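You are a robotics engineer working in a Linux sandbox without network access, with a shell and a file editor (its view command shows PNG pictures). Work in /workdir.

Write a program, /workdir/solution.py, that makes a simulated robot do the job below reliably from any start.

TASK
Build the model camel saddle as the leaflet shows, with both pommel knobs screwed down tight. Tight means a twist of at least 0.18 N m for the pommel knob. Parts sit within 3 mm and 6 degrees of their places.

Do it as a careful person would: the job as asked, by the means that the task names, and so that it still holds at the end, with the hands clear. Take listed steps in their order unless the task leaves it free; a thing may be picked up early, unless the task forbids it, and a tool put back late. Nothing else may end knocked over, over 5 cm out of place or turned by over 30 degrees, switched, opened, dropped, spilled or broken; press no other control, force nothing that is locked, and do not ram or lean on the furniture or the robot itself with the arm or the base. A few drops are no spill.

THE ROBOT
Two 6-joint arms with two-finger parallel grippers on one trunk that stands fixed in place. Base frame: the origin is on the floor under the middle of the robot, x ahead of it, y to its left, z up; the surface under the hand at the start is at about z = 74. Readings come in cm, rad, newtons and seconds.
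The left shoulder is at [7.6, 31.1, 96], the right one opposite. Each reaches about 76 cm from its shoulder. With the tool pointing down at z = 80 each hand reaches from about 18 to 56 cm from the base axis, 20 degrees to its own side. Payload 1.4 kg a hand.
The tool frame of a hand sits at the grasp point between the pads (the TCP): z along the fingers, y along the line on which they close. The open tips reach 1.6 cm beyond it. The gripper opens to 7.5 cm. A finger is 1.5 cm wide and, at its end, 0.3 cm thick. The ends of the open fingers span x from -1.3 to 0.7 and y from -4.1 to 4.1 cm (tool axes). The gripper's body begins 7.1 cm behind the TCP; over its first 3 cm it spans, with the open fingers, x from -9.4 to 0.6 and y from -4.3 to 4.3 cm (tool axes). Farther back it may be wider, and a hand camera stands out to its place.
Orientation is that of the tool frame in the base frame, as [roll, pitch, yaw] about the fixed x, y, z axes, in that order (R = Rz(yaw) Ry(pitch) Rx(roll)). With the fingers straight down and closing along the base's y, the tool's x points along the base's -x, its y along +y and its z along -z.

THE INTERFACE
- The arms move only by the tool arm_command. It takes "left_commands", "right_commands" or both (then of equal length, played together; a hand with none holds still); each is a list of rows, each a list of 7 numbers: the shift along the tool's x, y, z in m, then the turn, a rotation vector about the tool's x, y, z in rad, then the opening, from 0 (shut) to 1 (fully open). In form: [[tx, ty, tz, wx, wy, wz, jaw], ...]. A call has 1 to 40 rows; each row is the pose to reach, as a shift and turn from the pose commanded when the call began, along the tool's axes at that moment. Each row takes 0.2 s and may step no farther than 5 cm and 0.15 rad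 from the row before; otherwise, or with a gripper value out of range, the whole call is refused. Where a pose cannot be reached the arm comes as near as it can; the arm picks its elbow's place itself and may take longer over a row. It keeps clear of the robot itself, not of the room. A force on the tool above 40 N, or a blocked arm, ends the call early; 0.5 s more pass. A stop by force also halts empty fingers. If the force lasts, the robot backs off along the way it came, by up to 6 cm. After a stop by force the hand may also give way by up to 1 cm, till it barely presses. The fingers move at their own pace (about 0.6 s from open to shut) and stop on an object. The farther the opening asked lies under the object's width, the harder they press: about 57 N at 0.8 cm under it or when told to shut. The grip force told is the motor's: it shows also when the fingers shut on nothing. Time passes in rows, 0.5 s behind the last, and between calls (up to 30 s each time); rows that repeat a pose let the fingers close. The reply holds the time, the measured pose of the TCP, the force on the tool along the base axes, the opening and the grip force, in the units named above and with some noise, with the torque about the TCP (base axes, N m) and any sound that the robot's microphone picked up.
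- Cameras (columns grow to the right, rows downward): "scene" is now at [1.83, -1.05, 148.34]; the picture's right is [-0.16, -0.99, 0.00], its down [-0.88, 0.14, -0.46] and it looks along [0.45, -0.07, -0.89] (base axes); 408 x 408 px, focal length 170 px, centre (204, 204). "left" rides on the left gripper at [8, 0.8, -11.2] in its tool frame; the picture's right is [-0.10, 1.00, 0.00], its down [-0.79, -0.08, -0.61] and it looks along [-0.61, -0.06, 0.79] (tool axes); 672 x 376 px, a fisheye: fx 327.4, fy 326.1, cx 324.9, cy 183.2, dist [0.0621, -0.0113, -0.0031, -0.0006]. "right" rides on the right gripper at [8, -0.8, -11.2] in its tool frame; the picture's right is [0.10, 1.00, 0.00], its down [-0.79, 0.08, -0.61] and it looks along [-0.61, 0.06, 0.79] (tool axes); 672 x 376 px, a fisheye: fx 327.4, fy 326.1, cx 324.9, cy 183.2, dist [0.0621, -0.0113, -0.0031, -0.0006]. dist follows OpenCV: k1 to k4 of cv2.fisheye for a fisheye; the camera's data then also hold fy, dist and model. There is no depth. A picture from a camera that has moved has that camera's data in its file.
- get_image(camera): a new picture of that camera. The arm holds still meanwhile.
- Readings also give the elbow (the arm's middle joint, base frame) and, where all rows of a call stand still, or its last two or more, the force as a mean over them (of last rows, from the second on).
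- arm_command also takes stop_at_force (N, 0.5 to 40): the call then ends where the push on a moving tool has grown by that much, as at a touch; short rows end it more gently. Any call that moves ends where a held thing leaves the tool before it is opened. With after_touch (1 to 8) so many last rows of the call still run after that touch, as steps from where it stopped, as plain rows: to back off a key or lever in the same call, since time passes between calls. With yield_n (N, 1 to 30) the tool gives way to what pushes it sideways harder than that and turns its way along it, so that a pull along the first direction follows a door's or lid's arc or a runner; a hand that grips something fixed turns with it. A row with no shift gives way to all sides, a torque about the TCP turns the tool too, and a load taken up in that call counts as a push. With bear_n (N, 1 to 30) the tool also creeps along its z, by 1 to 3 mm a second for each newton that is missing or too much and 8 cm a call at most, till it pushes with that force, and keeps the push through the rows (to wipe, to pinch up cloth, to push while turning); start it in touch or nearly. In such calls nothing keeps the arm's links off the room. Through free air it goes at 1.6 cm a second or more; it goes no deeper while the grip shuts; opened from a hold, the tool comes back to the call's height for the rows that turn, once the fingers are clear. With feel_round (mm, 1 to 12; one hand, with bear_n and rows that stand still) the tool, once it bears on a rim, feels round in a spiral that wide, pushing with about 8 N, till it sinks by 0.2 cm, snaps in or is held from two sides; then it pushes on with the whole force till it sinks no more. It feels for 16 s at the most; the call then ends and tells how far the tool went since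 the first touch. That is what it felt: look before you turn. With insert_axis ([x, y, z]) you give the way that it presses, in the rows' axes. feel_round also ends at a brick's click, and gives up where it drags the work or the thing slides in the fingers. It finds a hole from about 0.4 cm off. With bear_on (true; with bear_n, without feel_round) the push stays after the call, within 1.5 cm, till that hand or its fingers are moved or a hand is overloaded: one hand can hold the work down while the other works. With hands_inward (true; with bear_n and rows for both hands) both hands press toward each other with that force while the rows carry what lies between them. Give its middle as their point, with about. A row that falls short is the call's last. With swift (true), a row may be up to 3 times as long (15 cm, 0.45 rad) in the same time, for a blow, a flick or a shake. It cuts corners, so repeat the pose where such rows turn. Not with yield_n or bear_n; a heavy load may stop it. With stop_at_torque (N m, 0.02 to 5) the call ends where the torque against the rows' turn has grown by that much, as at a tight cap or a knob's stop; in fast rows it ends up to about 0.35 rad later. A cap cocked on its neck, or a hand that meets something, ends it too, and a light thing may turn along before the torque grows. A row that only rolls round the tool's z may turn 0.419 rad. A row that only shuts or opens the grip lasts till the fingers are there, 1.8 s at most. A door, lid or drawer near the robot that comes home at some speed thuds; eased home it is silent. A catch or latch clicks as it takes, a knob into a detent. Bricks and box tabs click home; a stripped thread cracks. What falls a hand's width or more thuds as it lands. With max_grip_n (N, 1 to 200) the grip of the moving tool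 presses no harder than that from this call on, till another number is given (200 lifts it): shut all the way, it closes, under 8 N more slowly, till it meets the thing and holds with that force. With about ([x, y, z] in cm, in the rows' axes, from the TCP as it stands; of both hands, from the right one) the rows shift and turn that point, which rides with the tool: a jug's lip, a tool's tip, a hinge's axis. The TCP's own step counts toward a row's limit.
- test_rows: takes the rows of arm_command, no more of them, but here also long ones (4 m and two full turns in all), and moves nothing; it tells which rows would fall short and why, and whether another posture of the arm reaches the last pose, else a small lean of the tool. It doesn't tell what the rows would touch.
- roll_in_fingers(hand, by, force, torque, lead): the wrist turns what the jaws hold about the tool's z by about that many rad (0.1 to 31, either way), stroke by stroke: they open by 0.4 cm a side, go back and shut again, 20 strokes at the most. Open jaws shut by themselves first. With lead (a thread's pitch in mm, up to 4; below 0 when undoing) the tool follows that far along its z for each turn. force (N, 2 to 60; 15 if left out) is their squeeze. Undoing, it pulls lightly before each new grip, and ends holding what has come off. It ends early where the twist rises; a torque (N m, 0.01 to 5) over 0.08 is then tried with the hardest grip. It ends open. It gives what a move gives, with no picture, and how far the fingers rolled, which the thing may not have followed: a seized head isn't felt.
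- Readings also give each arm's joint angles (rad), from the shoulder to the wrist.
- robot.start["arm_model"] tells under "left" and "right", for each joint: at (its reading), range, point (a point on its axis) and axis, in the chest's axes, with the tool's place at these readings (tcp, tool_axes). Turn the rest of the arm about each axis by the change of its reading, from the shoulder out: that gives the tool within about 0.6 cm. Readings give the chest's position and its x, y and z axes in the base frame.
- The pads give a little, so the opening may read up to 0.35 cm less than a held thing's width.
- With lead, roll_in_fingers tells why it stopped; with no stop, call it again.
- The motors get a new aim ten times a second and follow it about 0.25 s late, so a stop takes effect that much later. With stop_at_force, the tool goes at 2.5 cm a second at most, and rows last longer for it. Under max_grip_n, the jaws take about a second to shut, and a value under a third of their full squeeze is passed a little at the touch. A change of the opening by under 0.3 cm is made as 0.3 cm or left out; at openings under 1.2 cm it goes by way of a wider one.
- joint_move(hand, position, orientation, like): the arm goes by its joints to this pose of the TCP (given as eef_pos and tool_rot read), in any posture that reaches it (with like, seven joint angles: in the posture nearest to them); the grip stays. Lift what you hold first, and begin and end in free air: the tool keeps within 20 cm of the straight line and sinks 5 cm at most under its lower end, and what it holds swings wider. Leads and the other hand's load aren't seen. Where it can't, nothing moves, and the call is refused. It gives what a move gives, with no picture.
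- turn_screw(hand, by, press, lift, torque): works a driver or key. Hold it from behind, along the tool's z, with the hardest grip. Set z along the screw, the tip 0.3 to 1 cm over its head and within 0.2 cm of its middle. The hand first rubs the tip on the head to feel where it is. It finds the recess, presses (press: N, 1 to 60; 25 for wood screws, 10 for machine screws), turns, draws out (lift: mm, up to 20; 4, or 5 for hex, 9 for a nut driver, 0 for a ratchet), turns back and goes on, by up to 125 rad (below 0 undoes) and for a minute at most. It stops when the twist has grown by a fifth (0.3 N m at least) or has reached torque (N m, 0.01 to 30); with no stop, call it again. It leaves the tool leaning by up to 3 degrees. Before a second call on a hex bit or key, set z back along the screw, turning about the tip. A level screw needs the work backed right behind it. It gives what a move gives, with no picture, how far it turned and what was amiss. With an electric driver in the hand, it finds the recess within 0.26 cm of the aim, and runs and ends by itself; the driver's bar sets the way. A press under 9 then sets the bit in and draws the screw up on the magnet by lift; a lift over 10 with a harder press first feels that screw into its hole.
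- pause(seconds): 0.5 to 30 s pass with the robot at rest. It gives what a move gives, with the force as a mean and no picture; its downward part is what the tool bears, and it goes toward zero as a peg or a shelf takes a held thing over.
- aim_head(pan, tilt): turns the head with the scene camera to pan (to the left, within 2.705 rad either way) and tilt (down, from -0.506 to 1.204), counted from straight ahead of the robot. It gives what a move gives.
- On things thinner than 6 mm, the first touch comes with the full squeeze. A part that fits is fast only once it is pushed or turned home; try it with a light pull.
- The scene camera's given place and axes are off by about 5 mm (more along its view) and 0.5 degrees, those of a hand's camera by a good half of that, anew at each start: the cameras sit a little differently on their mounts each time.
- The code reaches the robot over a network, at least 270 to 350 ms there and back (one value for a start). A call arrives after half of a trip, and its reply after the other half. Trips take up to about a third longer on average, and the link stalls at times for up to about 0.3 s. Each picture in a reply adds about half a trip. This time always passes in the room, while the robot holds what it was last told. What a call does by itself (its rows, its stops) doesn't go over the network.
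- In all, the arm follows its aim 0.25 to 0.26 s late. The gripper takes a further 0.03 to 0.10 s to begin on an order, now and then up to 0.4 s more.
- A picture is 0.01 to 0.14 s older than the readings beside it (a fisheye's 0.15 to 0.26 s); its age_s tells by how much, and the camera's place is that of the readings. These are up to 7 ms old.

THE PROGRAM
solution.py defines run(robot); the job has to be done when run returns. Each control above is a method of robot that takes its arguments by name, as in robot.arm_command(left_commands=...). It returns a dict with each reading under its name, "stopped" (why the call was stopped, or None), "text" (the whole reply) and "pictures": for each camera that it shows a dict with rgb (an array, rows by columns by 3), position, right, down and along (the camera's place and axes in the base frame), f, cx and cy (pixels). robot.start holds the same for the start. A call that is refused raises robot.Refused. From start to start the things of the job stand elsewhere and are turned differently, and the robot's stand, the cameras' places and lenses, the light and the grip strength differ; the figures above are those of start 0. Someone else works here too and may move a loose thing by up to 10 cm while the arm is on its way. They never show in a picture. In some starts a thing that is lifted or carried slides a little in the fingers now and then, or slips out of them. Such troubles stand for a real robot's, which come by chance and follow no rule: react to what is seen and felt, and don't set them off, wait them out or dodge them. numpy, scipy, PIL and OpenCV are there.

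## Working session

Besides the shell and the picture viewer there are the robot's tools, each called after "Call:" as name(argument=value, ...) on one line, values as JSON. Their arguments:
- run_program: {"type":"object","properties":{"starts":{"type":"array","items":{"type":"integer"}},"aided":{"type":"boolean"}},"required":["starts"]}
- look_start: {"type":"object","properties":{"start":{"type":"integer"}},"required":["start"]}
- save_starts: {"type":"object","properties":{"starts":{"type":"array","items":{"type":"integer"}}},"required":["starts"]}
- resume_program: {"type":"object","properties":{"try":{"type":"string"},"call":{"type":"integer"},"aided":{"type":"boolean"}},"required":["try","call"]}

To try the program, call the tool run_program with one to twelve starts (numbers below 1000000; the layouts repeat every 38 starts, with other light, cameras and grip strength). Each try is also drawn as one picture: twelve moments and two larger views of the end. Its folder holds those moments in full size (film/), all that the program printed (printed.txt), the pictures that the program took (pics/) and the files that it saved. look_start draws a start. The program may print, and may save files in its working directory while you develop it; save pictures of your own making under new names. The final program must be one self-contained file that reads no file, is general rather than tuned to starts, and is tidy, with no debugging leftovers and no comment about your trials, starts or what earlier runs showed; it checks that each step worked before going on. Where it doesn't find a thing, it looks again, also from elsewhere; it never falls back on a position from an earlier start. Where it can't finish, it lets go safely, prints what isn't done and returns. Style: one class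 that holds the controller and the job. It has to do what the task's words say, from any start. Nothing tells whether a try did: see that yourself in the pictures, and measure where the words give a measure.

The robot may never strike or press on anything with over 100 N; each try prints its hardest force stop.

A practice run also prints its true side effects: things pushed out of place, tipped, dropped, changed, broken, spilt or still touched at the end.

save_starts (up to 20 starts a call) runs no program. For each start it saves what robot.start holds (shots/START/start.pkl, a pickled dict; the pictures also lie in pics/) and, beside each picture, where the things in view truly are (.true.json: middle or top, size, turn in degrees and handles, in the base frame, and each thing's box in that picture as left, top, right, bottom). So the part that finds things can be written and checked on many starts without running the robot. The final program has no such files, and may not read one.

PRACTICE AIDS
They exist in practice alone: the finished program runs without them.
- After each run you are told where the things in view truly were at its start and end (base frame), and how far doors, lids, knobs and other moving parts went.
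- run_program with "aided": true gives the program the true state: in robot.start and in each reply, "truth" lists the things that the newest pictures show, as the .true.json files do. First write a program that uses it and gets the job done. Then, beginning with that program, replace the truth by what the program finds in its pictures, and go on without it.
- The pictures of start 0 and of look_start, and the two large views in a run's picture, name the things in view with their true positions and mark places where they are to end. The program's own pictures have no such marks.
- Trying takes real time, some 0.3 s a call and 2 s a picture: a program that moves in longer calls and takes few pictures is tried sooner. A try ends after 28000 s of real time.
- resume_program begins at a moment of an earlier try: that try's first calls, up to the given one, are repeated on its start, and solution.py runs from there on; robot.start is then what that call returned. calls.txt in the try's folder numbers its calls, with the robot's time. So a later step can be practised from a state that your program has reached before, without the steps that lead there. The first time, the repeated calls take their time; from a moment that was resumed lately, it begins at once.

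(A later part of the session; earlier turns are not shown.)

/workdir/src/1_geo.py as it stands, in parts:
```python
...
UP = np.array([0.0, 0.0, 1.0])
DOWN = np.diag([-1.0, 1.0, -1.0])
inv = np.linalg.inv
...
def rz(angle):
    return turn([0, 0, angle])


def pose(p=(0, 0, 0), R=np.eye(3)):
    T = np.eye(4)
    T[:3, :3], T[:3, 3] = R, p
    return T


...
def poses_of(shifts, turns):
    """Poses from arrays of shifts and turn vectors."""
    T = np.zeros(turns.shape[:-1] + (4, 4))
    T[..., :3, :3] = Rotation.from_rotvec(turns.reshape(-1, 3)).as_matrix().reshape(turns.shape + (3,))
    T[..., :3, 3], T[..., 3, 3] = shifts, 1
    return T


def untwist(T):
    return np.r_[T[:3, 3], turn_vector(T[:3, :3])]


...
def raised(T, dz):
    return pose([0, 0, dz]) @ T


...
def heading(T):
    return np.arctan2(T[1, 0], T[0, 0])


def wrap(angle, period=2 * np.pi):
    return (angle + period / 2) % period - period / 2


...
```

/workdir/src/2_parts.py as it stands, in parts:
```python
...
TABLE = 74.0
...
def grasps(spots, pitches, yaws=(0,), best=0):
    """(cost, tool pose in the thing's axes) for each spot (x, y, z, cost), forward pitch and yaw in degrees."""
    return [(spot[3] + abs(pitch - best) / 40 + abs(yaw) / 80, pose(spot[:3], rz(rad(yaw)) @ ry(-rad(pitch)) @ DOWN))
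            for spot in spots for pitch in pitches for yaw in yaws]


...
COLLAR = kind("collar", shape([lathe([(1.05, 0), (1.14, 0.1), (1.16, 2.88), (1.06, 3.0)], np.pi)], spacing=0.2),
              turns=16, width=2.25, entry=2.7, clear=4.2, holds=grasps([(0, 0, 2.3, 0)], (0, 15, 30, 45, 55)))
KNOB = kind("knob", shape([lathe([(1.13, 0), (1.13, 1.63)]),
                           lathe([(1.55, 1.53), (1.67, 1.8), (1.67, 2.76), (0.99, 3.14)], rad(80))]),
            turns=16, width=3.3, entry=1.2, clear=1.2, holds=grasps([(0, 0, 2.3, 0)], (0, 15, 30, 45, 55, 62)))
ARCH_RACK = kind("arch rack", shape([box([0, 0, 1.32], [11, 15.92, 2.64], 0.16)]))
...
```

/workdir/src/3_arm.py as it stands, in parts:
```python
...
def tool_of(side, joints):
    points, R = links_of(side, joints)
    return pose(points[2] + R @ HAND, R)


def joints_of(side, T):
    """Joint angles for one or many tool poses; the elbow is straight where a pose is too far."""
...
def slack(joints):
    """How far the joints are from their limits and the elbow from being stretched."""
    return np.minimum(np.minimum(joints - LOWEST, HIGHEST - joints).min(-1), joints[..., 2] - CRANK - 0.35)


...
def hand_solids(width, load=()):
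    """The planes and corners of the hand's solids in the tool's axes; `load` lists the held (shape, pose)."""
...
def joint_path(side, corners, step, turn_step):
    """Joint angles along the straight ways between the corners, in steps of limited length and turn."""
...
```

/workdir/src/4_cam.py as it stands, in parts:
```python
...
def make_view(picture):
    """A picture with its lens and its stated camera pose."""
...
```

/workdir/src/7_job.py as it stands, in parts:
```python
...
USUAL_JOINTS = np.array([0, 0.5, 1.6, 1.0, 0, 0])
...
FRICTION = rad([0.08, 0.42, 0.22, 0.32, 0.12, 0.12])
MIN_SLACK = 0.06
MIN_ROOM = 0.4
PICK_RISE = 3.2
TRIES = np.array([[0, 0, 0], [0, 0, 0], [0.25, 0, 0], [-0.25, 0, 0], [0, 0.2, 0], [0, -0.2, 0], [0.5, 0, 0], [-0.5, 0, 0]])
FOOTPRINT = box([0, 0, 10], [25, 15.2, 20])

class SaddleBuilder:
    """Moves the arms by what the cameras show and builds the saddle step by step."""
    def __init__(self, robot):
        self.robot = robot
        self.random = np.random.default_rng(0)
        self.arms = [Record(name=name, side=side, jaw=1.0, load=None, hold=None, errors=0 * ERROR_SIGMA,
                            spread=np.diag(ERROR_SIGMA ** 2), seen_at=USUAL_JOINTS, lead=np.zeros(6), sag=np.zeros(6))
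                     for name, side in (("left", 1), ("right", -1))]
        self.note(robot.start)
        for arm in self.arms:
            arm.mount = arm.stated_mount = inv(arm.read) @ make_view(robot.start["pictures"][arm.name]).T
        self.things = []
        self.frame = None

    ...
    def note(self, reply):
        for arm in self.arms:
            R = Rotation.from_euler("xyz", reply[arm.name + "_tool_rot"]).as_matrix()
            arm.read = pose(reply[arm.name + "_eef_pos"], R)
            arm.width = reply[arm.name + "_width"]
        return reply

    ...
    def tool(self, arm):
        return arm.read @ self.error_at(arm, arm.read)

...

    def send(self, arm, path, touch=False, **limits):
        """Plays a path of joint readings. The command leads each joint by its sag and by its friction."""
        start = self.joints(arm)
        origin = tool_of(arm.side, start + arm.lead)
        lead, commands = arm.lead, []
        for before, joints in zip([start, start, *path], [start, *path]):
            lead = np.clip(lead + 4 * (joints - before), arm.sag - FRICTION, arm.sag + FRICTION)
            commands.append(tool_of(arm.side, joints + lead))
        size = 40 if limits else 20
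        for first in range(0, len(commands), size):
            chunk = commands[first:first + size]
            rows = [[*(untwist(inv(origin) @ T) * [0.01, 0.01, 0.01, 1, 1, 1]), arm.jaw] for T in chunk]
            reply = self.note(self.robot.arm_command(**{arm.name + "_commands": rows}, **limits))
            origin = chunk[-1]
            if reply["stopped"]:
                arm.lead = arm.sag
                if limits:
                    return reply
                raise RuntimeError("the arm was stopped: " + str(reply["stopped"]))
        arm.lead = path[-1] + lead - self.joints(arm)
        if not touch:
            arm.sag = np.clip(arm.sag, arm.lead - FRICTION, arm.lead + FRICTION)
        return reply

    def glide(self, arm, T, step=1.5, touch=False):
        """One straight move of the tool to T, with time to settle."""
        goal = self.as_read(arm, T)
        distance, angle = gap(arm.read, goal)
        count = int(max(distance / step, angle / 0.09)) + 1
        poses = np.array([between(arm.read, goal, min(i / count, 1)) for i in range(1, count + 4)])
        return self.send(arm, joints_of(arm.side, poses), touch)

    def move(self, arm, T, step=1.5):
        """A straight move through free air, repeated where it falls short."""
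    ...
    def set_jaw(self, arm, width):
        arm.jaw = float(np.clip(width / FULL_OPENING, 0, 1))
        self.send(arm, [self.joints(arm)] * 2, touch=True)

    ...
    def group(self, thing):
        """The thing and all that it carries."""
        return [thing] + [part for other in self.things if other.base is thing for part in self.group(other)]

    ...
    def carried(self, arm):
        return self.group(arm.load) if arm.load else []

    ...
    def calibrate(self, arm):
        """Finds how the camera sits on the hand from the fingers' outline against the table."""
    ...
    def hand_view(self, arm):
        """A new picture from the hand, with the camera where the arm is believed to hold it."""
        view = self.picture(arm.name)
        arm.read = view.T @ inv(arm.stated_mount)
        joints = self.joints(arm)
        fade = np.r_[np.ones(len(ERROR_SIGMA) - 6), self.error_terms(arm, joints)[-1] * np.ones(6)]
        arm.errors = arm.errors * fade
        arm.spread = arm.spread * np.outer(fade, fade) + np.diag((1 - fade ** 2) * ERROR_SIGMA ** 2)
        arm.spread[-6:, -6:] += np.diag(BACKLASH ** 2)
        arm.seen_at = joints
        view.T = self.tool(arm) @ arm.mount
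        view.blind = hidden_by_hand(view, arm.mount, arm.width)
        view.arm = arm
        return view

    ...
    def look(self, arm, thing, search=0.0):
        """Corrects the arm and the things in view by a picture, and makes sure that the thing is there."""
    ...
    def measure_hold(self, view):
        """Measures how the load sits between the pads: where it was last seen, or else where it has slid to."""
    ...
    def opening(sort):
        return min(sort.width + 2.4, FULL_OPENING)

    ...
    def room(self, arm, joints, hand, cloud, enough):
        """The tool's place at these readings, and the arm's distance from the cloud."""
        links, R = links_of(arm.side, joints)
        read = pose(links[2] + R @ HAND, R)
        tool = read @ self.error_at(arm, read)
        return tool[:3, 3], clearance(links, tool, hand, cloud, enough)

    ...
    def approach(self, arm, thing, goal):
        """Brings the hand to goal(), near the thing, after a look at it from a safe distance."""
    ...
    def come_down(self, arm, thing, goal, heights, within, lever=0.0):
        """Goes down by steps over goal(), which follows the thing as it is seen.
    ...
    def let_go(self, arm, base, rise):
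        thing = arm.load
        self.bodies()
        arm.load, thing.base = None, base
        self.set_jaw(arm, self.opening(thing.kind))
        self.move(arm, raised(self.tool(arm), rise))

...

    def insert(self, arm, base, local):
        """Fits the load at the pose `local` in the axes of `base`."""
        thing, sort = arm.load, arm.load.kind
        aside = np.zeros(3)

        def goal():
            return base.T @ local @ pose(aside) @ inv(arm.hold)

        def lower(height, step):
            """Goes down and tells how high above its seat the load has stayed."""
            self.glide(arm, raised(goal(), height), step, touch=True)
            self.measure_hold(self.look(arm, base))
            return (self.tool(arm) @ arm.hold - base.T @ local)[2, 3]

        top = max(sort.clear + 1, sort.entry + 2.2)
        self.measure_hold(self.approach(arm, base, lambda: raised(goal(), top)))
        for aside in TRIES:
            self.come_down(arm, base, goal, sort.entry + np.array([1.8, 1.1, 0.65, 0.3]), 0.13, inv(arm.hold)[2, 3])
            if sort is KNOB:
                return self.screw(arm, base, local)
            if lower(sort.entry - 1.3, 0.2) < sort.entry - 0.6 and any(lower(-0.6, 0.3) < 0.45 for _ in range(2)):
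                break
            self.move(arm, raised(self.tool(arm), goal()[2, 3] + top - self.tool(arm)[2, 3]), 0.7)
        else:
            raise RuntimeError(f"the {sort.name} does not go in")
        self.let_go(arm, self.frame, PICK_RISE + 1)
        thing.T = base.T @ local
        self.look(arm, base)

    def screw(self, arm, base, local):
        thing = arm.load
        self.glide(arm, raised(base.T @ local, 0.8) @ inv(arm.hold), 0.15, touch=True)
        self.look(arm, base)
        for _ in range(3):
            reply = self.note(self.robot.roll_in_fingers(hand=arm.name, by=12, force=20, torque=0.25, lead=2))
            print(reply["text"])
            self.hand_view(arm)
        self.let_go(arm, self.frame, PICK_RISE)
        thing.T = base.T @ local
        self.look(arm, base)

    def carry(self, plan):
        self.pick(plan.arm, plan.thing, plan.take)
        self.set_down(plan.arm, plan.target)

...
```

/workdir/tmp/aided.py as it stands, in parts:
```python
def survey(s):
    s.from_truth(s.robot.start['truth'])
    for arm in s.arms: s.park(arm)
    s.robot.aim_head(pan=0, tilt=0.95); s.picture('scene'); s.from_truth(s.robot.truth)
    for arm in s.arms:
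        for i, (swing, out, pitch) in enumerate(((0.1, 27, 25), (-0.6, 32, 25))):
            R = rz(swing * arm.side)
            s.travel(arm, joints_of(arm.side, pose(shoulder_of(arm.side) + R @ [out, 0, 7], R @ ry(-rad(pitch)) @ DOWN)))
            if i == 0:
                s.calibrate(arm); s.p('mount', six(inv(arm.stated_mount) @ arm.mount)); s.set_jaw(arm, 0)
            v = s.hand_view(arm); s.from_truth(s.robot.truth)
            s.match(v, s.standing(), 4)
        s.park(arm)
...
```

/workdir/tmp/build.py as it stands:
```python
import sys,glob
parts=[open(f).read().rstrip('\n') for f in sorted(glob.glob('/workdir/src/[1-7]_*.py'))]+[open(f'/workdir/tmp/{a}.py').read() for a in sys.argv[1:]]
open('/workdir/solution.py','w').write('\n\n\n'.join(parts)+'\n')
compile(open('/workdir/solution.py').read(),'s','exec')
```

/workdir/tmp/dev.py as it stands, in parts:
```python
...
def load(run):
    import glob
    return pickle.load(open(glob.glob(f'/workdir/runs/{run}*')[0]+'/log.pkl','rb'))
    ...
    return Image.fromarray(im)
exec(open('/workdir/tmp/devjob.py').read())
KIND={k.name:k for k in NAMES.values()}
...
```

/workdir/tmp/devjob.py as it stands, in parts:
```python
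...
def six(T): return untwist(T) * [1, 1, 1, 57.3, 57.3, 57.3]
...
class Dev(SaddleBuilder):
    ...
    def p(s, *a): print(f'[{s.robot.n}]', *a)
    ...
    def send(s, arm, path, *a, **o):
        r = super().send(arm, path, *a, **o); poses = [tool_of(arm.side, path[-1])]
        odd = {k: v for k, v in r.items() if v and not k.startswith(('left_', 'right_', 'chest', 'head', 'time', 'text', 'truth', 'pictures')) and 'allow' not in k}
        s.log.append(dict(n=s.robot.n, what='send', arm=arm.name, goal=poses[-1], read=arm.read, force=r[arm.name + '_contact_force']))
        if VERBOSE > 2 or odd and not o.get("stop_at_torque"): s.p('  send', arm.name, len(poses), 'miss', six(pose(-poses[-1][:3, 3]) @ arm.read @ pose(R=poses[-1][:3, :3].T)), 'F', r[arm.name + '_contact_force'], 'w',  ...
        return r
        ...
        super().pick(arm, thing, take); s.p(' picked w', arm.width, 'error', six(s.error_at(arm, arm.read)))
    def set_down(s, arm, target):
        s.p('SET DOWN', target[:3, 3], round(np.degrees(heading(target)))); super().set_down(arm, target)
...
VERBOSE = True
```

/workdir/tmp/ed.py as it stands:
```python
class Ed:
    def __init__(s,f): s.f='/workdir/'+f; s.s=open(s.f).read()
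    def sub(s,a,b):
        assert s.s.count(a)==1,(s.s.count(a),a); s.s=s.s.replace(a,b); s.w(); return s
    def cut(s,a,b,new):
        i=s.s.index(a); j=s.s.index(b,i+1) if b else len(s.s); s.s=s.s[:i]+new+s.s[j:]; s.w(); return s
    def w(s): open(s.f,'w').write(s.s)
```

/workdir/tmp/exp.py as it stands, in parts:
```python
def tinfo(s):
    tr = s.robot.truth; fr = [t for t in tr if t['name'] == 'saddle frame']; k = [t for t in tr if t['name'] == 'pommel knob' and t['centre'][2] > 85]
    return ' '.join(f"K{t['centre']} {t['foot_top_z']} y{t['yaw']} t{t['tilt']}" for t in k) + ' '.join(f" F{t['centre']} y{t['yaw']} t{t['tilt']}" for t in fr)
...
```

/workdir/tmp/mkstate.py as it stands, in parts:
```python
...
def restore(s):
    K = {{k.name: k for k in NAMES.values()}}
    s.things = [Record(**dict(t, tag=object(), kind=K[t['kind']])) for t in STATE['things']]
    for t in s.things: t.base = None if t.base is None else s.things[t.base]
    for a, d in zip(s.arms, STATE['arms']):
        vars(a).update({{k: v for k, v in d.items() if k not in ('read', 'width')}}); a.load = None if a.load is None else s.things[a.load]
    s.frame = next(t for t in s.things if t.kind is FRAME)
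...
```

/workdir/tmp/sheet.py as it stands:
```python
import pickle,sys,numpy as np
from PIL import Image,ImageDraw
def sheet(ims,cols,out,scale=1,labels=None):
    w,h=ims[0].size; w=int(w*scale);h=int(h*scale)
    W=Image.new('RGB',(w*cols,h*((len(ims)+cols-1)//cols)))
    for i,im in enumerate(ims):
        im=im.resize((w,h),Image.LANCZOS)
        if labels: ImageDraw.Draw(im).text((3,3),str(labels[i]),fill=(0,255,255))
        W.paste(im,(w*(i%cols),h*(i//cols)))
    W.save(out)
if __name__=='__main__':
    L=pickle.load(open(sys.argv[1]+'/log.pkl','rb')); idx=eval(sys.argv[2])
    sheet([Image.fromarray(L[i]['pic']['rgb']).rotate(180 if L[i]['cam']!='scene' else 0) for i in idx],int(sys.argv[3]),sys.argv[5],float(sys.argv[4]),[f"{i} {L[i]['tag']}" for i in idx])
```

Call:
resume_program(try="016_start0", call=626, aided=true)

```text
start 0: the program ran to its end; ended at 1204 s after 41 calls; force stops 0; side effects: none; picture: runs/018_start0/film.png
truly, at the start (base frame, cm): saddle frame middle [40.3, 3.3, 75.2], turned 144.0 degrees; saddle arch middle [46.4, 27.6, 83.3], turned -88.0 degrees; side lattice middle [48.1, -23.7, 78.7], turned -93.0 degrees; pommel collar middle [31.1, 32.3, 75.5], turned 114.0 degrees; saddle arch middle [46.6, 21.2, 83.3], turned -88.0 degrees; side lattice middle [54.1, -24.0, 78.7], turned -93.0 degrees; pommel collar middle [58.8, 34.5, 75.5], turned 44.0 degrees; saddle seat middle [33.0, -35.6, 75.3], turned -131.0 degrees; pommel knob middle [61.1, -29.1, 75.5], turned 164.0 degrees; pommel knob middle [37.9, -17.0, 75.5], turned -143.0 degrees; arch rack middle [46.5, 24.4, 75.3], turned -88.0 degrees; lattice rack middle [51.1, -23.9, 75.3], turned -93.0 degrees
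truly, at the end (base frame, cm): saddle frame middle [30.1, 3.0, 75.2], turned 89.0 degrees; saddle arch middle [30.3, 11.7, 83.2], turned 89.0 degrees; side lattice middle [24.1, 3.0, 78.6], turned -91.0 degrees; pommel collar middle [30.3, 11.7, 88.9], turned 22.0 degrees; saddle arch middle [29.9, -5.9, 83.2], turned -91.0 degrees; side lattice middle [36.1, 2.8, 78.6], turned -91.0 degrees; pommel collar middle [29.9, -5.9, 88.9], turned -28.0 degrees; saddle seat middle [30.1, 3.0, 87.6], turned -91.0 degrees; pommel knob middle [61.1, -29.1, 75.5], turned 164.0 degrees; pommel knob middle [29.9, -5.9, 91.9], turned 179.0 degrees; lattice rack middle [51.1, -23.9, 75.3], turned -93.0 degrees; arch rack middle [46.5, 24.4, 75.3], turned -88.0 degrees
89.0 t0 None
[10] -0.4 roll 1.68 miss [-0.01 -0.06 -0.16  0.45  0.1  -0.02] F [1.22, 0.77, 2.76] T [-0.11, 0.18, 0.01] [-0.08, 0.12, -0.05] K[29.9, -5.9, 92.0] [90.4, 93.5] y-53.0 t0 F[30.1, 3.0, 75.2] y89.0 t0 None
[13] -0.8 roll 1.68 miss [ 0.06 -0.07 -0.14  0.47  0.13  0.01] F [0.15, 1.59, 7.59] T [-0.1, 0.14, 0.0] [-0.07, 0.07, -0.03] K[29.9, -5.9, 92.0] [90.4, 93.5] y-53.0 t0 F[30.1, 3.0, 75.2] y89.0 t0 None
[16] -1.2 roll 1.68 miss [ 0.02  0.   -0.13  0.81  0.25 -0.05] F [0.41, 0.64, 7.17] T [-0.14, 0.23, 0.01] [-0.14, 0.14, -0.01] K[29.9, -6.0, 92.0] [90.4, 93.6] y-53.0 t0 F[30.1, 3.0, 75.2] y89.0 t0 None
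[19] -1.6 roll 1.68 miss [ 0.06  0.05 -0.12  1.04  0.3   0.09] F [-0.09, 0.56, 8.7] T [-0.12, 0.18, 0.02] [-0.19, 0.17, 0.01] K[29.9, -6.0, 92.0] [90.4, 93.6] y-53.0 t1 F[30.1, 3.0, 75.2] y89.0 t0 None
[22] stop roll -0.38 miss [  0.11   0.03  -0.21   0.31  -0.99 128.23] F [0.01, 0.7, -1.83] T [-0.09, 0.08, 0.0] [-0.12, 0.06, -0.04] K[29.9, -6.2, 92.0] [90.4, 93.5] y178.0 t1 F[30.1, 3.0, 75.2] y89.0 t0 stopped in row 28 (right hand): the torque grew by the amount asked; the commanded pose is now the measured one
['stopped', 'text', 'time_s', 'right_eef_pos', 'right_tool_rot', 'right_contact_force', 'right_torque', 'right_width', 'right_grip_force', 'right_joint angles', 'right_elbow', "right joints allow a turn about the tool's z of", 'chest position', 'chest axes', 'head pan, tilt', 'stopped in row 28 (right hand)', 'truth', 'pictures']
[25] open roll -0.38 miss [  0.09   0.03  -0.19   0.31  -0.96 128.01] F [-0.19, -0.14, 0.16] T [0.03, -0.01, -0.03] [-0.02, 0.02, -0.03] K[29.9, -5.8, 91.9] [90.4, 93.5] y178.0 t0 F[30.1, 3.0, 75.2] y89.0 t0 None
[29] back roll 1.64 miss [ 0.37  0.06 -0.11  0.5   1.21  0.03] F [0.38, 0.38, -0.03] T [0.02, 0.05, 0.0] [0.01, 0.01, -0.03] K[29.9, -5.8, 91.9] [90.4, 93.5] y178.0 t0 F[30.1, 3.0, 75.2] y89.0 t0 None
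[37] stop roll 1.64 miss [ 0.02  0.05 -0.02  0.3   0.2  -0.05] F [-0.34, -0.26, 0.18] T [-0.11, -0.04, 0.01] [-0.11, -0.07, 0.02] K[29.9, -6.0, 92.0] [90.4, 93.6] y178.0 t0 F[30.1, 3.0, 75.2] y89.0 t0 stopped in row 4 (right hand): the torque grew by the amount asked; the commanded pose is now the measured one
[40] open roll 1.64 miss [ 0.05  0.04 -0.03  0.33  0.2  -0.01] F [-0.82, -0.88, -0.31] T [-0.01, -0.01, -0.02] [-0.02, 0.0, -0.04] K[29.9, -5.9, 91.9] [90.4, 93.5] y179.0 t0 F[30.1, 3.0, 75.2] y89.0 t0 None
[41] FAILED IndexError('list index out of range') send:728 < send:1247 < build:1422 < build:1314
```

```bash
cd /workdir && head -8 runs/018_start0/printed.txt | cut -c1-200; cat > tmp/t.py <<'E'
exec(open('/workdir/tmp/dev.py').read())
for d in sorted(glob.glob('runs/008*'))+['runs/013_start0','runs/016_start0']:
    L=pickle.load(open(d+'/log.pkl','rb'));S=[e for e in L if e['what']=='send']
    F=np.array([e['force'] for e in S]);M=np.array([six(pose(-e['goal'][:3,3])@e['read']@pose(R=e['goal'][:3,:3].T)) for e in S])
    s=[e for e in L if 'arms' in e][-1]
    print(d[5:],len(S),'F rms',np.sqrt((F**2).mean(0)),'miss rms',np.sqrt((M**2).mean(0)),'sag',np.degrees(s['arms'][1].get('sag',np.zeros(6))))
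E
python3 tmp/t.py; sed -n 1,22p tmp/dead.py
```

```text
[7] 0 roll 1.68 miss [ 0.03 -0.07 -0.19  0.33  0.05  0.04] F [0.85, 1.15, 0.47] T [-0.03, 0.13, 0.01] [-0.05, 0.02, -0.01] K[29.9, -5.9, 92.0] [90.4, 93.5] y-53.0 t0 F[30.1, 3.0, 75.2] y89.0 t0 None
[10] -0.4 roll 1.68 miss [-0.01 -0.06 -0.16  0.45  0.1  -0.02] F [1.22, 0.77, 2.76] T [-0.11, 0.18, 0.01] [-0.08, 0.12, -0.05] K[29.9, -5.9, 92.0] [90.4, 93.5] y-53.0 t0 F[30.1, 3.0, 75.2] y89.0 t0 No
[13] -0.8 roll 1.68 miss [ 0.06 -0.07 -0.14  0.47  0.13  0.01] F [0.15, 1.59, 7.59] T [-0.1, 0.14, 0.0] [-0.07, 0.07, -0.03] K[29.9, -5.9, 92.0] [90.4, 93.5] y-53.0 t0 F[30.1, 3.0, 75.2] y89.0 t0 None
[16] -1.2 roll 1.68 miss [ 0.02  0.   -0.13  0.81  0.25 -0.05] F [0.41, 0.64, 7.17] T [-0.14, 0.23, 0.01] [-0.14, 0.14, -0.01] K[29.9, -6.0, 92.0] [90.4, 93.6] y-53.0 t0 F[30.1, 3.0, 75.2] y89.0 t0 No
[19] -1.6 roll 1.68 miss [ 0.06  0.05 -0.12  1.04  0.3   0.09] F [-0.09, 0.56, 8.7] T [-0.12, 0.18, 0.02] [-0.19, 0.17, 0.01] K[29.9, -6.0, 92.0] [90.4, 93.6] y-53.0 t1 F[30.1, 3.0, 75.2] y89.0 t0 Non
[22] stop roll -0.38 miss [  0.11   0.03  -0.21   0.31  -0.99 128.23] F [0.01, 0.7, -1.83] T [-0.09, 0.08, 0.0] [-0.12, 0.06, -0.04] K[29.9, -6.2, 92.0] [90.4, 93.5] y178.0 t1 F[30.1, 3.0, 75.2] y89.0
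['stopped', 'text', 'time_s', 'right_eef_pos', 'right_tool_rot', 'right_contact_force', 'right_torque', 'right_width', 'right_grip_force', 'right_joint angles', 'right_elbow', "right joints allow a tu
[25] open roll -0.38 miss [  0.09   0.03  -0.19   0.31  -0.96 128.01] F [-0.19, -0.14, 0.16] T [0.03, -0.01, -0.03] [-0.02, 0.02, -0.03] K[29.9, -5.8, 91.9] [90.4, 93.5] y178.0 t0 F[30.1, 3.0, 75.2] y
008_start1 18 F rms [1.16 0.8  0.78] miss rms [0.15 0.15 0.19 0.22 0.15 0.34] sag [0. 0. 0. 0. 0. 0.]
008_start10 18 F rms [0.62 0.91 0.94] miss rms [0.15 0.1  0.13 0.25 0.21 0.22] sag [0. 0. 0. 0. 0. 0.]
008_start11 18 F rms [0.71 0.95 0.8 ] miss rms [0.21 0.16 0.11 0.21 0.23 0.33] sag [0. 0. 0. 0. 0. 0.]
008_start13 18 F rms [1.05 1.25 1.06] miss rms [0.16 0.08 0.17 0.2  0.21 0.12] sag [0. 0. 0. 0. 0. 0.]
008_start2 18 F rms [0.91 1.15 1.08] miss rms [0.22 0.15 0.15 0.19 0.2  0.26] sag [0. 0. 0. 0. 0. 0.]
008_start3 18 F rms [0.94 0.86 1.03] miss rms [0.21 0.15 0.15 0.23 0.18 0.17] sag [0. 0. 0. 0. 0. 0.]
008_start4 18 F rms [1.17 0.75 1.03] miss rms [0.11 0.12 0.15 0.21 0.16 0.2 ] sag [0. 0. 0. 0. 0. 0.]
008_start5 18 F rms [1.12 0.93 0.98] miss rms [0.11 0.14 0.14 0.21 0.15 0.25] sag [0. 0. 0. 0. 0. 0.]
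008_start6 18 F rms [0.84 1.19 0.84] miss rms [0.19 0.25 0.11 0.19 0.17 0.22] sag [0. 0. 0. 0. 0. 0.]
008_start7 18 F rms [1.31 0.71 0.97] miss rms [0.17 0.12 0.15 0.15 0.16 0.26] sag [0. 0. 0. 0. 0. 0.]
008_start8 18 F rms [1.1  0.87 0.89] miss rms [0.18 0.12 0.17 0.17 0.19 0.22] sag [0. 0. 0. 0. 0. 0.]
008_start9 18 F rms [0.98 0.71 0.61] miss rms [0.08 0.15 0.1  0.18 0.19 0.28] sag [0. 0. 0. 0. 0. 0.]
013_start0 145 F rms [0.86 0.69 1.3 ] miss rms [0.38 0.32 0.31 0.78 0.89 0.22] sag [ 8.24  5.89 -6.89  1.92 -6.2  -4.73]
016_start0 133 F rms [0.83 0.85 0.69] miss rms [0.09 0.09 0.13 0.34 0.26 0.36] sag [ 0.72  3.36  3.38 -1.05 -2.38 -0.1 ]
exec(open('tmp/dev.py').read())
for d in sys.argv[1:]:
  L=pickle.load(open(d+'/log.pkl','rb'))
  for ai,h in enumerate(('left','right')):
    side=1-2*ai;prev=None;R=[]
    for e in L:
        if e['what']=='send' and e['arm']==h:
            if prev is not None: 
                q0,q1,g=joints_of(side,prev),joints_of(side,e['read']),joints_of(side,e['goal'])
                R.append(np.degrees([g-q0,q1-q0]))
            prev=e['read']
        elif e['what']=='match' and prev is not None: prev=e['arms'][ai]['read']
    R=np.array(R)
    if len(R)<30: continue
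    out=[]
    for j in range(6):
        c,r=R[:,0,j],R[:,1,j];small=np.abs(R[:,0]).max(1)<12
        rev=[(c[i]-r[i])*np.sign(c[i]) for i in range(1,len(R)) if small[i] and abs(c[i])>1.3 and abs(r[i-1])>.25 and c[i]*r[i-1]<0]
        same=[(c[i]-r[i])*np.sign(c[i]) for i in range(1,len(R)) if small[i] and abs(c[i])>1.3 and abs(r[i-1])>.25 and c[i]*r[i-1]>0]
        t=(np.abs(c)<.5)&small&(np.abs(R[:,0]).max(1)<1)
        out.append(f"{np.median(rev) if rev else np.nan:.2f}/{np.median(same) if same else np.nan:.2f}(n{len(rev)}) g{c[t]@r[t]/(c[t]@c[t]):.2f}")
    print(d[5:],h[0],' | '.join(out))
```

```bash
cd /workdir && python3 - <<'E'
exec(open('tmp/ed.py').read())
e=Ed('src/7_job.py')
e.cut("    def send(self, arm, path, touch=False, **limits):","    def glide(",'''    def send(self, arm, path, touch=False, **limits):
        """Plays a path of joint readings. The command leads each joint by its sag and by its friction."""
        start = self.joints(arm)
        lead, commands = joints_of(arm.side, arm.aim) - start, []
        for before, joints in zip([start, start, *path], [start, *path]):
            lead = np.clip(lead + 4 * (joints - before), arm.sag - FRICTION, arm.sag + FRICTION)
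            commands.append(tool_of(arm.side, joints + lead))
        size = 40 if limits else 20
        for first in range(0, len(commands), size):
            chunk = commands[first:first + size]
            rows = [[*(untwist(inv(arm.aim) @ T) * [0.01, 0.01, 0.01, 1, 1, 1]), arm.jaw] for T in chunk]
            reply = self.note(self.robot.arm_command(**{arm.name + "_commands": rows}, **limits))
            arm.aim = arm.read if reply["stopped"] else chunk[-1]
            if reply["stopped"] and limits:
                return reply
            if reply["stopped"]:
                raise RuntimeError("the arm was stopped: " + str(reply["stopped"]))
        if not touch:
            lead += path[-1] - self.joints(arm)
            arm.sag = np.clip(arm.sag, lead - FRICTION, lead + FRICTION)
        return reply

''')
e.sub("seen_at=USUAL_JOINTS, lead=np.zeros(6), sag=np.zeros(6))","seen_at=USUAL_JOINTS, sag=np.zeros(6))")
e.sub("        for arm in self.arms:\n            arm.mount = arm.stated","        for arm in self.arms:\n            arm.aim = arm.read\n            arm.mount = arm.stated")
E
cat > tmp/exp3.py <<'E'
def build(s):
    for arm in s.arms:
        def tell(w): s.p(arm.name, w, 'aim-read', np.degrees(joints_of(arm.side, arm.aim) - s.joints(arm)), six(pose(-arm.read[:3, 3]) @ arm.aim @ pose(R=arm.read[:3, :3].T)), 'sag', np.degrees(arm.sag))
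        for k, q in enumerate(([1.2, 0, 1.7, 1.2, 0, 0], [.2, .3, 1.3, 1.2, 0, 1.5], [-.5, .7, .9, .6, .3, -1.5], [0, .1, 1.5, 1.2, 0, 0], [1.2, 0, 1.7, 1.2, 0, 0])):
            q = np.array(q) * [arm.side, 1, 1, 1, 1, 1]
            s.send(arm, joint_path(arm.side, [s.joints(arm), q], 3, .1) + [q, q]); tell(k)
            s.hand_view(arm)
        tell('pic'); s.note(s.robot.pause(seconds=3)); tell('pause')
SaddleBuilder.build = build
E
python3 tmp/build.py devjob aided exp3
```

```text
(no output)
```

Call:
run_program(starts=[0], aided=true)

```text
start 0: the program ran to its end; ended at 71 s after 26 calls; force stops 0; side effects: none; picture: runs/019_start0/film.png
truly, at the start (base frame, cm): saddle frame middle [40.3, 3.3, 75.2], turned 144.0 degrees; saddle arch middle [46.4, 27.6, 83.3], turned -88.0 degrees; side lattice middle [48.1, -23.7, 78.7], turned -93.0 degrees; pommel collar middle [31.1, 32.3, 75.5], turned 114.0 degrees; saddle arch middle [46.6, 21.2, 83.3], turned -88.0 degrees; side lattice middle [54.1, -24.0, 78.7], turned -93.0 degrees; pommel collar middle [58.8, 34.5, 75.5], turned 44.0 degrees; saddle seat middle [33.0, -35.6, 75.3], turned -131.0 degrees; pommel knob middle [61.1, -29.1, 75.5], turned 164.0 degrees; pommel knob middle [37.9, -17.0, 75.5], turned -143.0 degrees; arch rack middle [46.5, 24.4, 75.3], turned -88.0 degrees; lattice rack middle [51.1, -23.9, 75.3], turned -93.0 degrees
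truly, at the end (base frame, cm): saddle frame middle [40.3, 3.3, 75.2], turned 144.0 degrees; saddle arch middle [46.4, 27.6, 83.3], turned -88.0 degrees; side lattice middle [48.1, -23.7, 78.7], turned -93.0 degrees; pommel collar middle [31.1, 32.3, 75.5], turned 114.0 degrees; saddle arch middle [46.6, 21.2, 83.3], turned -88.0 degrees; side lattice middle [54.1, -24.0, 78.7], turned -93.0 degrees; pommel collar middle [58.8, 34.5, 75.5], turned 44.0 degrees; saddle seat middle [33.0, -35.6, 75.3], turned -131.0 degrees; pommel knob middle [61.1, -29.1, 75.5], turned 164.0 degrees; pommel knob middle [37.9, -17.0, 75.5], turned -143.0 degrees
[1] left 0 aim-read [ 0.16 -0.33 -0.21 -0.17 -0.35  0.01] [ 0.06  0.1   0.26  0.53 -0.58  0.08] sag [ 0.08  0.    0.    0.   -0.23  0.  ]
[3] left 1 aim-read [-0.09 -0.04  0.4  -0.52  0.27  0.02] [ 0.08  0.03 -0.15  0.28 -0.11  0.02] sag [-0.01  0.    0.18 -0.2   0.15  0.  ]
[6] left 2 aim-read [-0.16  0.39 -0.33  0.18  0.28 -0.09] [ 0.03 -0.12 -0.19  0.33  0.12  0.02] sag [-0.08  0.   -0.11 -0.14  0.16  0.  ]
[9] left 3 aim-read [ 0.21 -0.36  0.29  0.19 -0.3   0.23] [-0.22  0.02  0.04 -0.36  0.12  0.32] sag [ 0.13  0.    0.07 -0.13 -0.18  0.11]
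[11] left 4 aim-read [ 0.27 -0.15  0.09  0.14 -0.31 -0.04] [-0.08 -0.08  0.02 -0.18 -0.25  0.16] sag [ 0.19  0.    0.07 -0.13 -0.19  0.08]
[12] left pic aim-read [ 0.33 -0.09 -0.02  0.2  -0.49 -0.13] [-0.06 -0.07  0.04 -0.25 -0.38  0.09] sag [ 0.19  0.    0.07 -0.13 -0.19  0.08]
[13] left pause aim-read [ 0.27 -0.15  0.09  0.14 -0.31 -0.04] [-0.08 -0.08  0.02 -0.18 -0.25  0.16] sag [ 0.19  0.    0.07 -0.13 -0.19  0.08]
[14] right 0 aim-read [ 0.05 -0.17 -0.34 -0.19  0.13 -0.21] [ 0.14 -0.15  0.25 -0.59 -0.42 -0.12] sag [ 0.    0.   -0.12  0.    0.01 -0.09]
[17] right 1 aim-read [0.13 0.14 0.01 0.   0.04 0.38] [ 0.07  0.09 -0.1  -0.06  0.17  0.49] sag [ 0.05  0.   -0.12  0.    0.01  0.26]
[20] right 2 aim-read [ 0.14  0.06  0.65 -0.74  0.31 -0.26] [-0.07  0.22 -0.27  0.31  0.23  0.25] sag [ 0.06  0.    0.43 -0.42  0.19 -0.14]
[22] right 3 aim-read [-0.07 -0.47  0.66 -0.04 -0.2   0.12] [-0.26 -0.11 -0.07 -0.23  0.15 -0.03] sag [ 0.01 -0.05  0.44 -0.36 -0.08 -0.  ]
[24] right 4 aim-read [-0.29  0.05 -0.03  0.1   0.14  0.2 ] [-0.12 -0.02 -0.01  0.14 -0.04 -0.07] sag [-0.21 -0.05  0.19 -0.22  0.02  0.08]
[25] right pic aim-read [-0.21 -0.   -0.02  0.14  0.    0.01] [-0.11  0.01  0.01  0.1   0.04 -0.19] sag [-0.21 -0.05  0.19 -0.22  0.02  0.08]
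[26] right pause aim-read [-0.29  0.05 -0.03  0.1   0.14  0.2 ] [-0.12 -0.02 -0.01  0.14 -0.04 -0.07] sag [-0.21 -0.05  0.19 -0.22  0.02  0.08]
```

```bash
cd /workdir && python3 - <<'E'
exec(open('tmp/ed.py').read())
e=Ed('src/7_job.py')
e.sub("        arm.read = view.T @ inv(arm.stated_mount)\n","")
e.sub('''            arm.mount = arm.stated_mount = inv(arm.read) @ make_view(robot.start["pictures"][arm.name]).T\n''','''            arm.mount = inv(arm.read) @ make_view(robot.start["pictures"][arm.name]).T\n''')
e=Ed('tmp/aided.py').sub("s.calibrate(arm); s.p('mount', six(inv(arm.stated_mount) @ arm.mount)); s.set_jaw(arm, 0)","s.calibrate(arm); s.set_jaw(arm, 0)")
Ed('tmp/devjob.py').sub("goal=poses[-1], read=arm.read,","goal=poses[-1], read=arm.read, aim=arm.aim, touch=bool(a and a[0] or o.get('touch')), last=path[-1] - path[max(len(path) - 6, 0)],")
E
cat > tmp/exp2.py <<'E'
def build(s):
    restore(s); arm = s.arms[1]; arm.jaw = 0; arm.sag = np.zeros(6)
    knob = [t for t in s.things if t.kind is KNOB and t.base][0]; grasp = KNOB.grasps[0][1]
    def at(a, h=0): return pose([*knob.T[:2, 3], TABLE + 16.55 + h], rz(a)) @ grasp
    def tell(w, r, G):
        s.hand_view(arm)
        s.p(w, 'roll', round(s.joints(arm)[5], 2), 'lag', np.degrees(joints_of(arm.side, arm.aim) - s.joints(arm))[5].round(1), 'miss', six(inv(G) @ s.tool(arm)).round(1), 'F', r['right_contact_force'], 'T', r['right_torque'], tinfo(s).replace('[30.1, 3.0, 75.2]', ''), r['stopped'] or '')
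    a = heading(s.tool(arm) @ inv(grasp))
    for h in (0, -.4, -.8, -1.2):
        r = s.glide(arm, at(a, h), .4, touch=True); tell(h, r, at(a, 0))
    for ang in (.8, .8, .4) + (.15,) * 9:
        path = [s.joints(arm, at(a - x, -1.)) for x in np.r_[0, np.linspace(0, ang, 9), ang, ang]]; a -= ang
        r = s.send(arm, path, touch=True); tell('turn', r, at(a, 0))
        if r['right_torque'][2] > .42: break
    s.set_jaw(arm, 5.5); tell('open', r, at(a))
SaddleBuilder.build = build
E
python3 tmp/build.py devjob aided exp state exp2
```

```text
(no output)
```

Call:
resume_program(try="016_start0", call=626, aided=true)

```text
start 0: the program ran to its end; ended at 1202 s after 38 calls; force stops 0; side effects: none; picture: runs/020_start0/film.png
truly, at the start (base frame, cm): saddle frame middle [40.3, 3.3, 75.2], turned 144.0 degrees; saddle arch middle [46.4, 27.6, 83.3], turned -88.0 degrees; side lattice middle [48.1, -23.7, 78.7], turned -93.0 degrees; pommel collar middle [31.1, 32.3, 75.5], turned 114.0 degrees; saddle arch middle [46.6, 21.2, 83.3], turned -88.0 degrees; side lattice middle [54.1, -24.0, 78.7], turned -93.0 degrees; pommel collar middle [58.8, 34.5, 75.5], turned 44.0 degrees; saddle seat middle [33.0, -35.6, 75.3], turned -131.0 degrees; pommel knob middle [61.1, -29.1, 75.5], turned 164.0 degrees; pommel knob middle [37.9, -17.0, 75.5], turned -143.0 degrees; arch rack middle [46.5, 24.4, 75.3], turned -88.0 degrees; lattice rack middle [51.1, -23.9, 75.3], turned -93.0 degrees
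truly, at the end (base frame, cm): saddle frame middle [31.5, 2.6, 75.2], turned 80.0 degrees; saddle arch middle [33.0, 11.3, 83.2], turned 80.0 degrees; side lattice middle [25.6, 3.6, 78.6], turned -99.0 degrees; pommel collar middle [33.0, 11.3, 88.9], turned 13.0 degrees; saddle arch middle [30.0, -6.0, 83.2], turned -100.0 degrees; side lattice middle [37.4, 1.6, 78.6], turned -99.0 degrees; pommel collar middle [30.0, -6.0, 88.9], turned -38.0 degrees; saddle seat middle [31.5, 2.7, 87.5], turned -100.0 degrees; pommel knob middle [61.1, -29.1, 75.5], turned 164.0 degrees; pommel knob middle [30.0, -6.0, 91.9], turned 120.0 degrees; lattice rack middle [51.1, -23.9, 75.3], turned -93.0 degrees; arch rack middle [46.5, 24.4, 75.3], turned -88.0 degrees
 F y89.0 t0 
[10] -0.8 roll 1.68 lag 0.1 miss [ 0.1 -0.  -0.2  0.6  0.1  0.1] F [-0.8, 0.3, 6.6] T [-0.1, 0.17, -0.03] K[29.9, -5.9, 92.0] [90.4, 93.6] y-54.0 t0 F y89.0 t0 
[12] -1.2 roll 1.68 lag 0.0 miss [ 0.1 -0.  -0.2  0.8  0.2 -0. ] F [0.2, 0.3, 10.2] T [-0.1, 0.2, -0.02] K[29.9, -6.0, 92.0] [90.4, 93.6] y-54.0 t1 F y89.0 t0 
[14] turn roll 0.92 lag -0.9 miss [ 0.1 -0.  -0.2  0.7 -0.3 -0.9] F [0.0, -0.8, 6.9] T [-0.13, 0.41, -0.02] K[29.9, -6.1, 92.0] [90.4, 93.6] y-98.0 t1 F y89.0 t0 
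[16] turn roll 0.2 lag -1.0 miss [ 0.1 -0.1 -0.2  0.2 -0.8 -0.9] F [0.9, 0.6, 8.1] T [-0.06, 0.43, 0.0] K[29.9, -6.2, 92.0] [90.4, 93.6] y-144.0 t1 F y89.0 t0 
[18] turn roll -0.16 lag -0.6 miss [-0.1 -0.  -0.2 -0.1 -1.1 -0.6] F [1.8, 2.3, 7.0] T [-0.16, 0.19, 0.04] K[29.9, -6.1, 92.0] [90.4, 93.5] y-167.0 t1 F y89.0 t0 
[20] turn roll -0.3 lag -0.5 miss [-0.1 -0.  -0.2 -0.3 -1.4 -0.4] F [0.8, 0.6, 6.4] T [-0.15, -0.04, 0.06] K[29.9, -6.1, 92.0] [90.4, 93.5] y-176.0 t1 F y89.0 t0 
[22] turn roll -0.43 lag -0.5 miss [-0.1 -0.  -0.2 -0.4 -1.6 -0.4] F [1.0, 1.1, 4.6] T [-0.17, 0.06, 0.02] K[29.9, -6.1, 92.0] [90.4, 93.5] y176.0 t1 F y89.0 t0 
[24] turn roll -0.56 lag -0.9 miss [-0.2 -0.  -0.2 -0.4 -1.4 -0.9] F [0.0, 0.4, 6.7] T [-0.22, -0.18, 0.02] K[29.9, -6.0, 92.0] [90.4, 93.5] y168.0 t1 F y89.0 t0 
[26] turn roll -0.69 lag -1.1 miss [-0.2 -0.  -0.2 -0.5 -1.4 -1.1] F [-0.1, 1.1, 6.4] T [-0.28, -0.08, 0.1] K[29.9, -6.0, 92.0] [90.4, 93.5] y159.0 t1 F y89.0 t0 
[28] turn roll -0.82 lag -1.9 miss [-0.2 -0.  -0.2 -0.7 -1.5 -2. ] F [1.6, 1.0, 7.5] T [-0.26, -0.08, 0.13] K[29.9, -6.1, 92.0] [90.4, 93.5] y152.0 t1 F y89.0 t0 
[30] turn roll -0.94 lag -2.6 miss [-0.2 -0.  -0.1 -0.9 -1.3 -2.6] F [0.4, 0.9, 5.7] T [-0.24, -0.03, 0.28] K[29.9, -6.1, 92.0] [90.4, 93.5] y144.0 t1 F y89.0 t0 
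[32] turn roll -1.07 lag -3.2 miss [-0.2 -0.1 -0.2 -1.2 -1.2 -3.1] F [1.4, -1.1, 5.4] T [-0.31, -0.01, 0.37] K[29.9, -6.2, 92.0] [90.4, 93.6] y136.0 t1 F y89.0 t0 
[34] turn roll -1.22 lag -3.0 miss [-0.3 -0.1 -0.1 -1.2 -1.2 -2.8] F [1.4, -0.2, 6.6] T [-0.26, -0.01, 0.34] K[30.0, -6.2, 92.0] [90.4, 93.6] y127.0 t1 F[30.7, 2.9, 75.2] y86.0 t0 
[36] turn roll -1.35 lag -4.0 miss [-0.4 -0.2 -0.1 -1.1 -1.2 -3.7] F [0.9, 0.1, 6.0] T [-0.34, 0.12, 0.52] K[30.0, -6.4, 92.0] [90.4, 93.6] y120.0 t1 F[31.5, 2.6, 75.2] y80.0 t0 
[38] open roll -1.34 lag -0.5 miss [-0.5 -0.3  0.2 -0.6 -1.2 -4.1] F [0.9, 0.1, 6.0] T [-0.34, 0.12, 0.52] K[30.0, -6.0, 91.9] [90.4, 93.5] y120.0 t0 F[31.5, 2.6, 75.2] y80.0 t0
```

```bash
cd /workdir && python3 - <<'E'
exec(open('tmp/ed.py').read())
e=Ed('src/7_job.py')
e.cut("    def insert(self, arm, base, local):","    def carry(",'''    def insert(self, arm, base, local):
        """Fits the load at the pose `local` in the axes of `base`."""
        thing, sort = arm.load, arm.load.kind
        aside = np.zeros(3)

        def goal():
            return base.T @ local @ pose(aside) @ inv(arm.hold)

        def lower(height, step):
            """Goes down and tells how high above its seat the load has stayed."""
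            self.glide(arm, raised(goal(), height), step, touch=True)
            self.measure_hold(self.look(arm, base))
            return (self.tool(arm) @ arm.hold - base.T @ local)[2, 3]

        def enters():
            if sort is KNOB:
                return lower(THREAD - 0.4, 0.15) < (THREAD + sort.entry) / 2 + 0.05
            return lower(sort.entry - 1.3, 0.2) < sort.entry - 0.6 and any(lower(-0.6, 0.3) < 0.45 for _ in range(2))

        if sort is KNOB:
            local = local @ pose(R=rz(self.widest_sweep(arm, goal())[0]))
        top = max(sort.clear + 1, sort.entry + 2.2)
        self.measure_hold(self.approach(arm, base, lambda: raised(goal(), top)))
        for aside in TRIES:
            self.come_down(arm, base, goal, sort.entry + np.array([1.8, 1.1, 0.65, 0.3]), 0.13, inv(arm.hold)[2, 3])
            if enters():
                break
            self.move(arm, raised(self.tool(arm), goal()[2, 3] + top - self.tool(arm)[2, 3]), 0.7)
        else:
            raise RuntimeError(f"the {sort.name} does not go in")
        if sort is KNOB:
            self.screw(arm, base, local)
        else:
            self.let_go(arm, self.frame, PICK_RISE + 1)
        thing.T = base.T @ local
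        self.look(arm, base)

    # ------------------------------------------------------------ screwing

    def sweeps(self, arm, T):
        """For turns of the tool from T about the upright through it: how far it could then go on clockwise."""
        turns = -np.arange(64) * np.pi / 32
        joints = self.joints(arm, pose(T[:3, 3]) @ poses_of(0, turns[:, None] * UP) @ pose(R=T[:3, :3]))
        hand, cloud = hand_solids(self.opening(KNOB)), self.cloud(self.carried(arm) + self.group(self.frame))
        free = np.array([slack(q) > MIN_SLACK and self.room(arm, q, hand, cloud, 2)[1] > 1 for q in joints])
        return turns, np.array([np.argmin(np.roll(free, -i)) - 1 for i in range(64)]) * np.pi / 32

    def widest_sweep(self, arm, T):
        turns, lengths = self.sweeps(arm, T)
        if lengths.max() < 0.6:
            raise RuntimeError("the hand has no room to turn the knob")
        return turns[lengths.argmax()], lengths.max()

    def stroke(self, arm, start, axis, idle, careful):
        """Turns the gripped knob clockwise about the point `axis` till it is tight or the wrist can go no farther.

        The hand presses down, so that the frame does not turn along. `idle` collects the torques of the free thread.
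        Returns the angle turned and the twist reached.
        """
        length = self.sweeps(arm, start)[1][0]
        angle = torque = 0.0
        while angle < length and torque < TIGHT:
            step = 0.1 if careful or torque > 0.08 else 0.4
            angles = np.minimum(angle + step * np.array([0, 0.2, 0.4, 0.6, 0.8, 1, 1, 1]), length)
            press = 0.6 + 3 * max(torque, 0.15 * careful)
            path = pose(axis - press * UP) @ poses_of(0, -angles[:, None] * UP) @ pose(-axis) @ start
            readings = [self.send(arm, self.joints(arm, path), touch=True)[arm.name + "_torque"][2]]
            usual = np.median(idle[:60])
            if readings[0] - usual > 0.05:
                readings += [self.robot.pause(seconds=0.5)[arm.name + "_torque"][2] for _ in range(3)]
            angle, torque = angles[-1], np.mean(readings) - usual
            careful &= angle < 0.5
            idle.append(readings[0])
        return angle, torque

    def screw(self, arm, base, local):
        """Screws down the knob on its stud, till a fresh grip finds it tight again at once."""
        knob, idle = arm.load, [0.0, 0.03, 0.06]
        rise, total, torque = THREAD, 0.0, 0.0
        take = inv(arm.hold)
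        while total < 2 * THREAD / LEAD * 2 * np.pi:
            seat = raised(base.T @ local, rise)
            was_tight = torque >= TIGHT
            angle, torque = self.stroke(arm, seat @ take, seat[:3, 3], idle, torque > 0.08)
            total += max(angle, 0.5)
            rise = max(THREAD - total * LEAD / (2 * np.pi), 0)
            arm.load, knob.base, knob.T = None, self.frame, raised(base.T @ local, rise)
            self.glide(arm, raised(self.tool(arm), -0.1), touch=True)
            self.set_jaw(arm, self.opening(KNOB))
            if was_tight and torque >= TIGHT and angle < 0.45:
                return self.move(arm, raised(self.tool(arm), PICK_RISE))
            take = pose(R=rz(heading(inv(knob.T) @ self.tool(arm) @ pose(R=DOWN)))) @ KNOB.grasps[0][1]
            back = wrap(self.widest_sweep(arm, knob.T @ take)[0] - np.pi + 0.5) + np.pi - 0.5
            turns = np.linspace(0, back, int(abs(back) / 0.09) + 2)
            self.send(arm, self.joints(arm, knob.T @ poses_of(0, turns[:, None] * UP) @ take))
            take = pose(R=rz(back)) @ take
            self.look(arm, base, search=1.0)
            self.come_down(arm, base, lambda: raised(base.T @ local, rise) @ take, (0,), 0.15)
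            self.set_jaw(arm, 0)
            if abs(arm.width - KNOB.width) > 0.4:
                raise RuntimeError("the knob is not on its stud")
        raise RuntimeError("the knob does not get tight")

''')
e.sub("PICK_RISE = 3.2\n","PICK_RISE = 3.2\nTHREAD, LEAD, TIGHT = 0.62, 0.1, 0.26\n")
Ed('src/2_parts.py').sub("turns=16, width=3.3, entry=1.2, clear=1.2,","turns=16, width=3.3, entry=1.05, clear=1.1,").sub("turns=16, width=2.25, entry=2.7, clear=4.2,","turns=16, width=2.25, entry=2.5, clear=4.05,")
Ed('tmp/devjob.py').sub("    def set_down(s,",'''    def stroke(s, arm, start, axis, idle, careful):
        r = super().stroke(arm, start, axis, idle, careful)
        if VERBOSE > 1 or r[1] > .08: s.p('  stroke', np.array(r), 'idle', np.array([np.median(idle), np.std(idle[:60]), len(idle)]), 'lag', np.degrees(joints_of(arm.side, arm.aim) - s.joints(arm))[5].round(1))
        return r
    def set_down(s,''')
E
python3 tmp/build.py devjob aided
```

```text
(no output)
```

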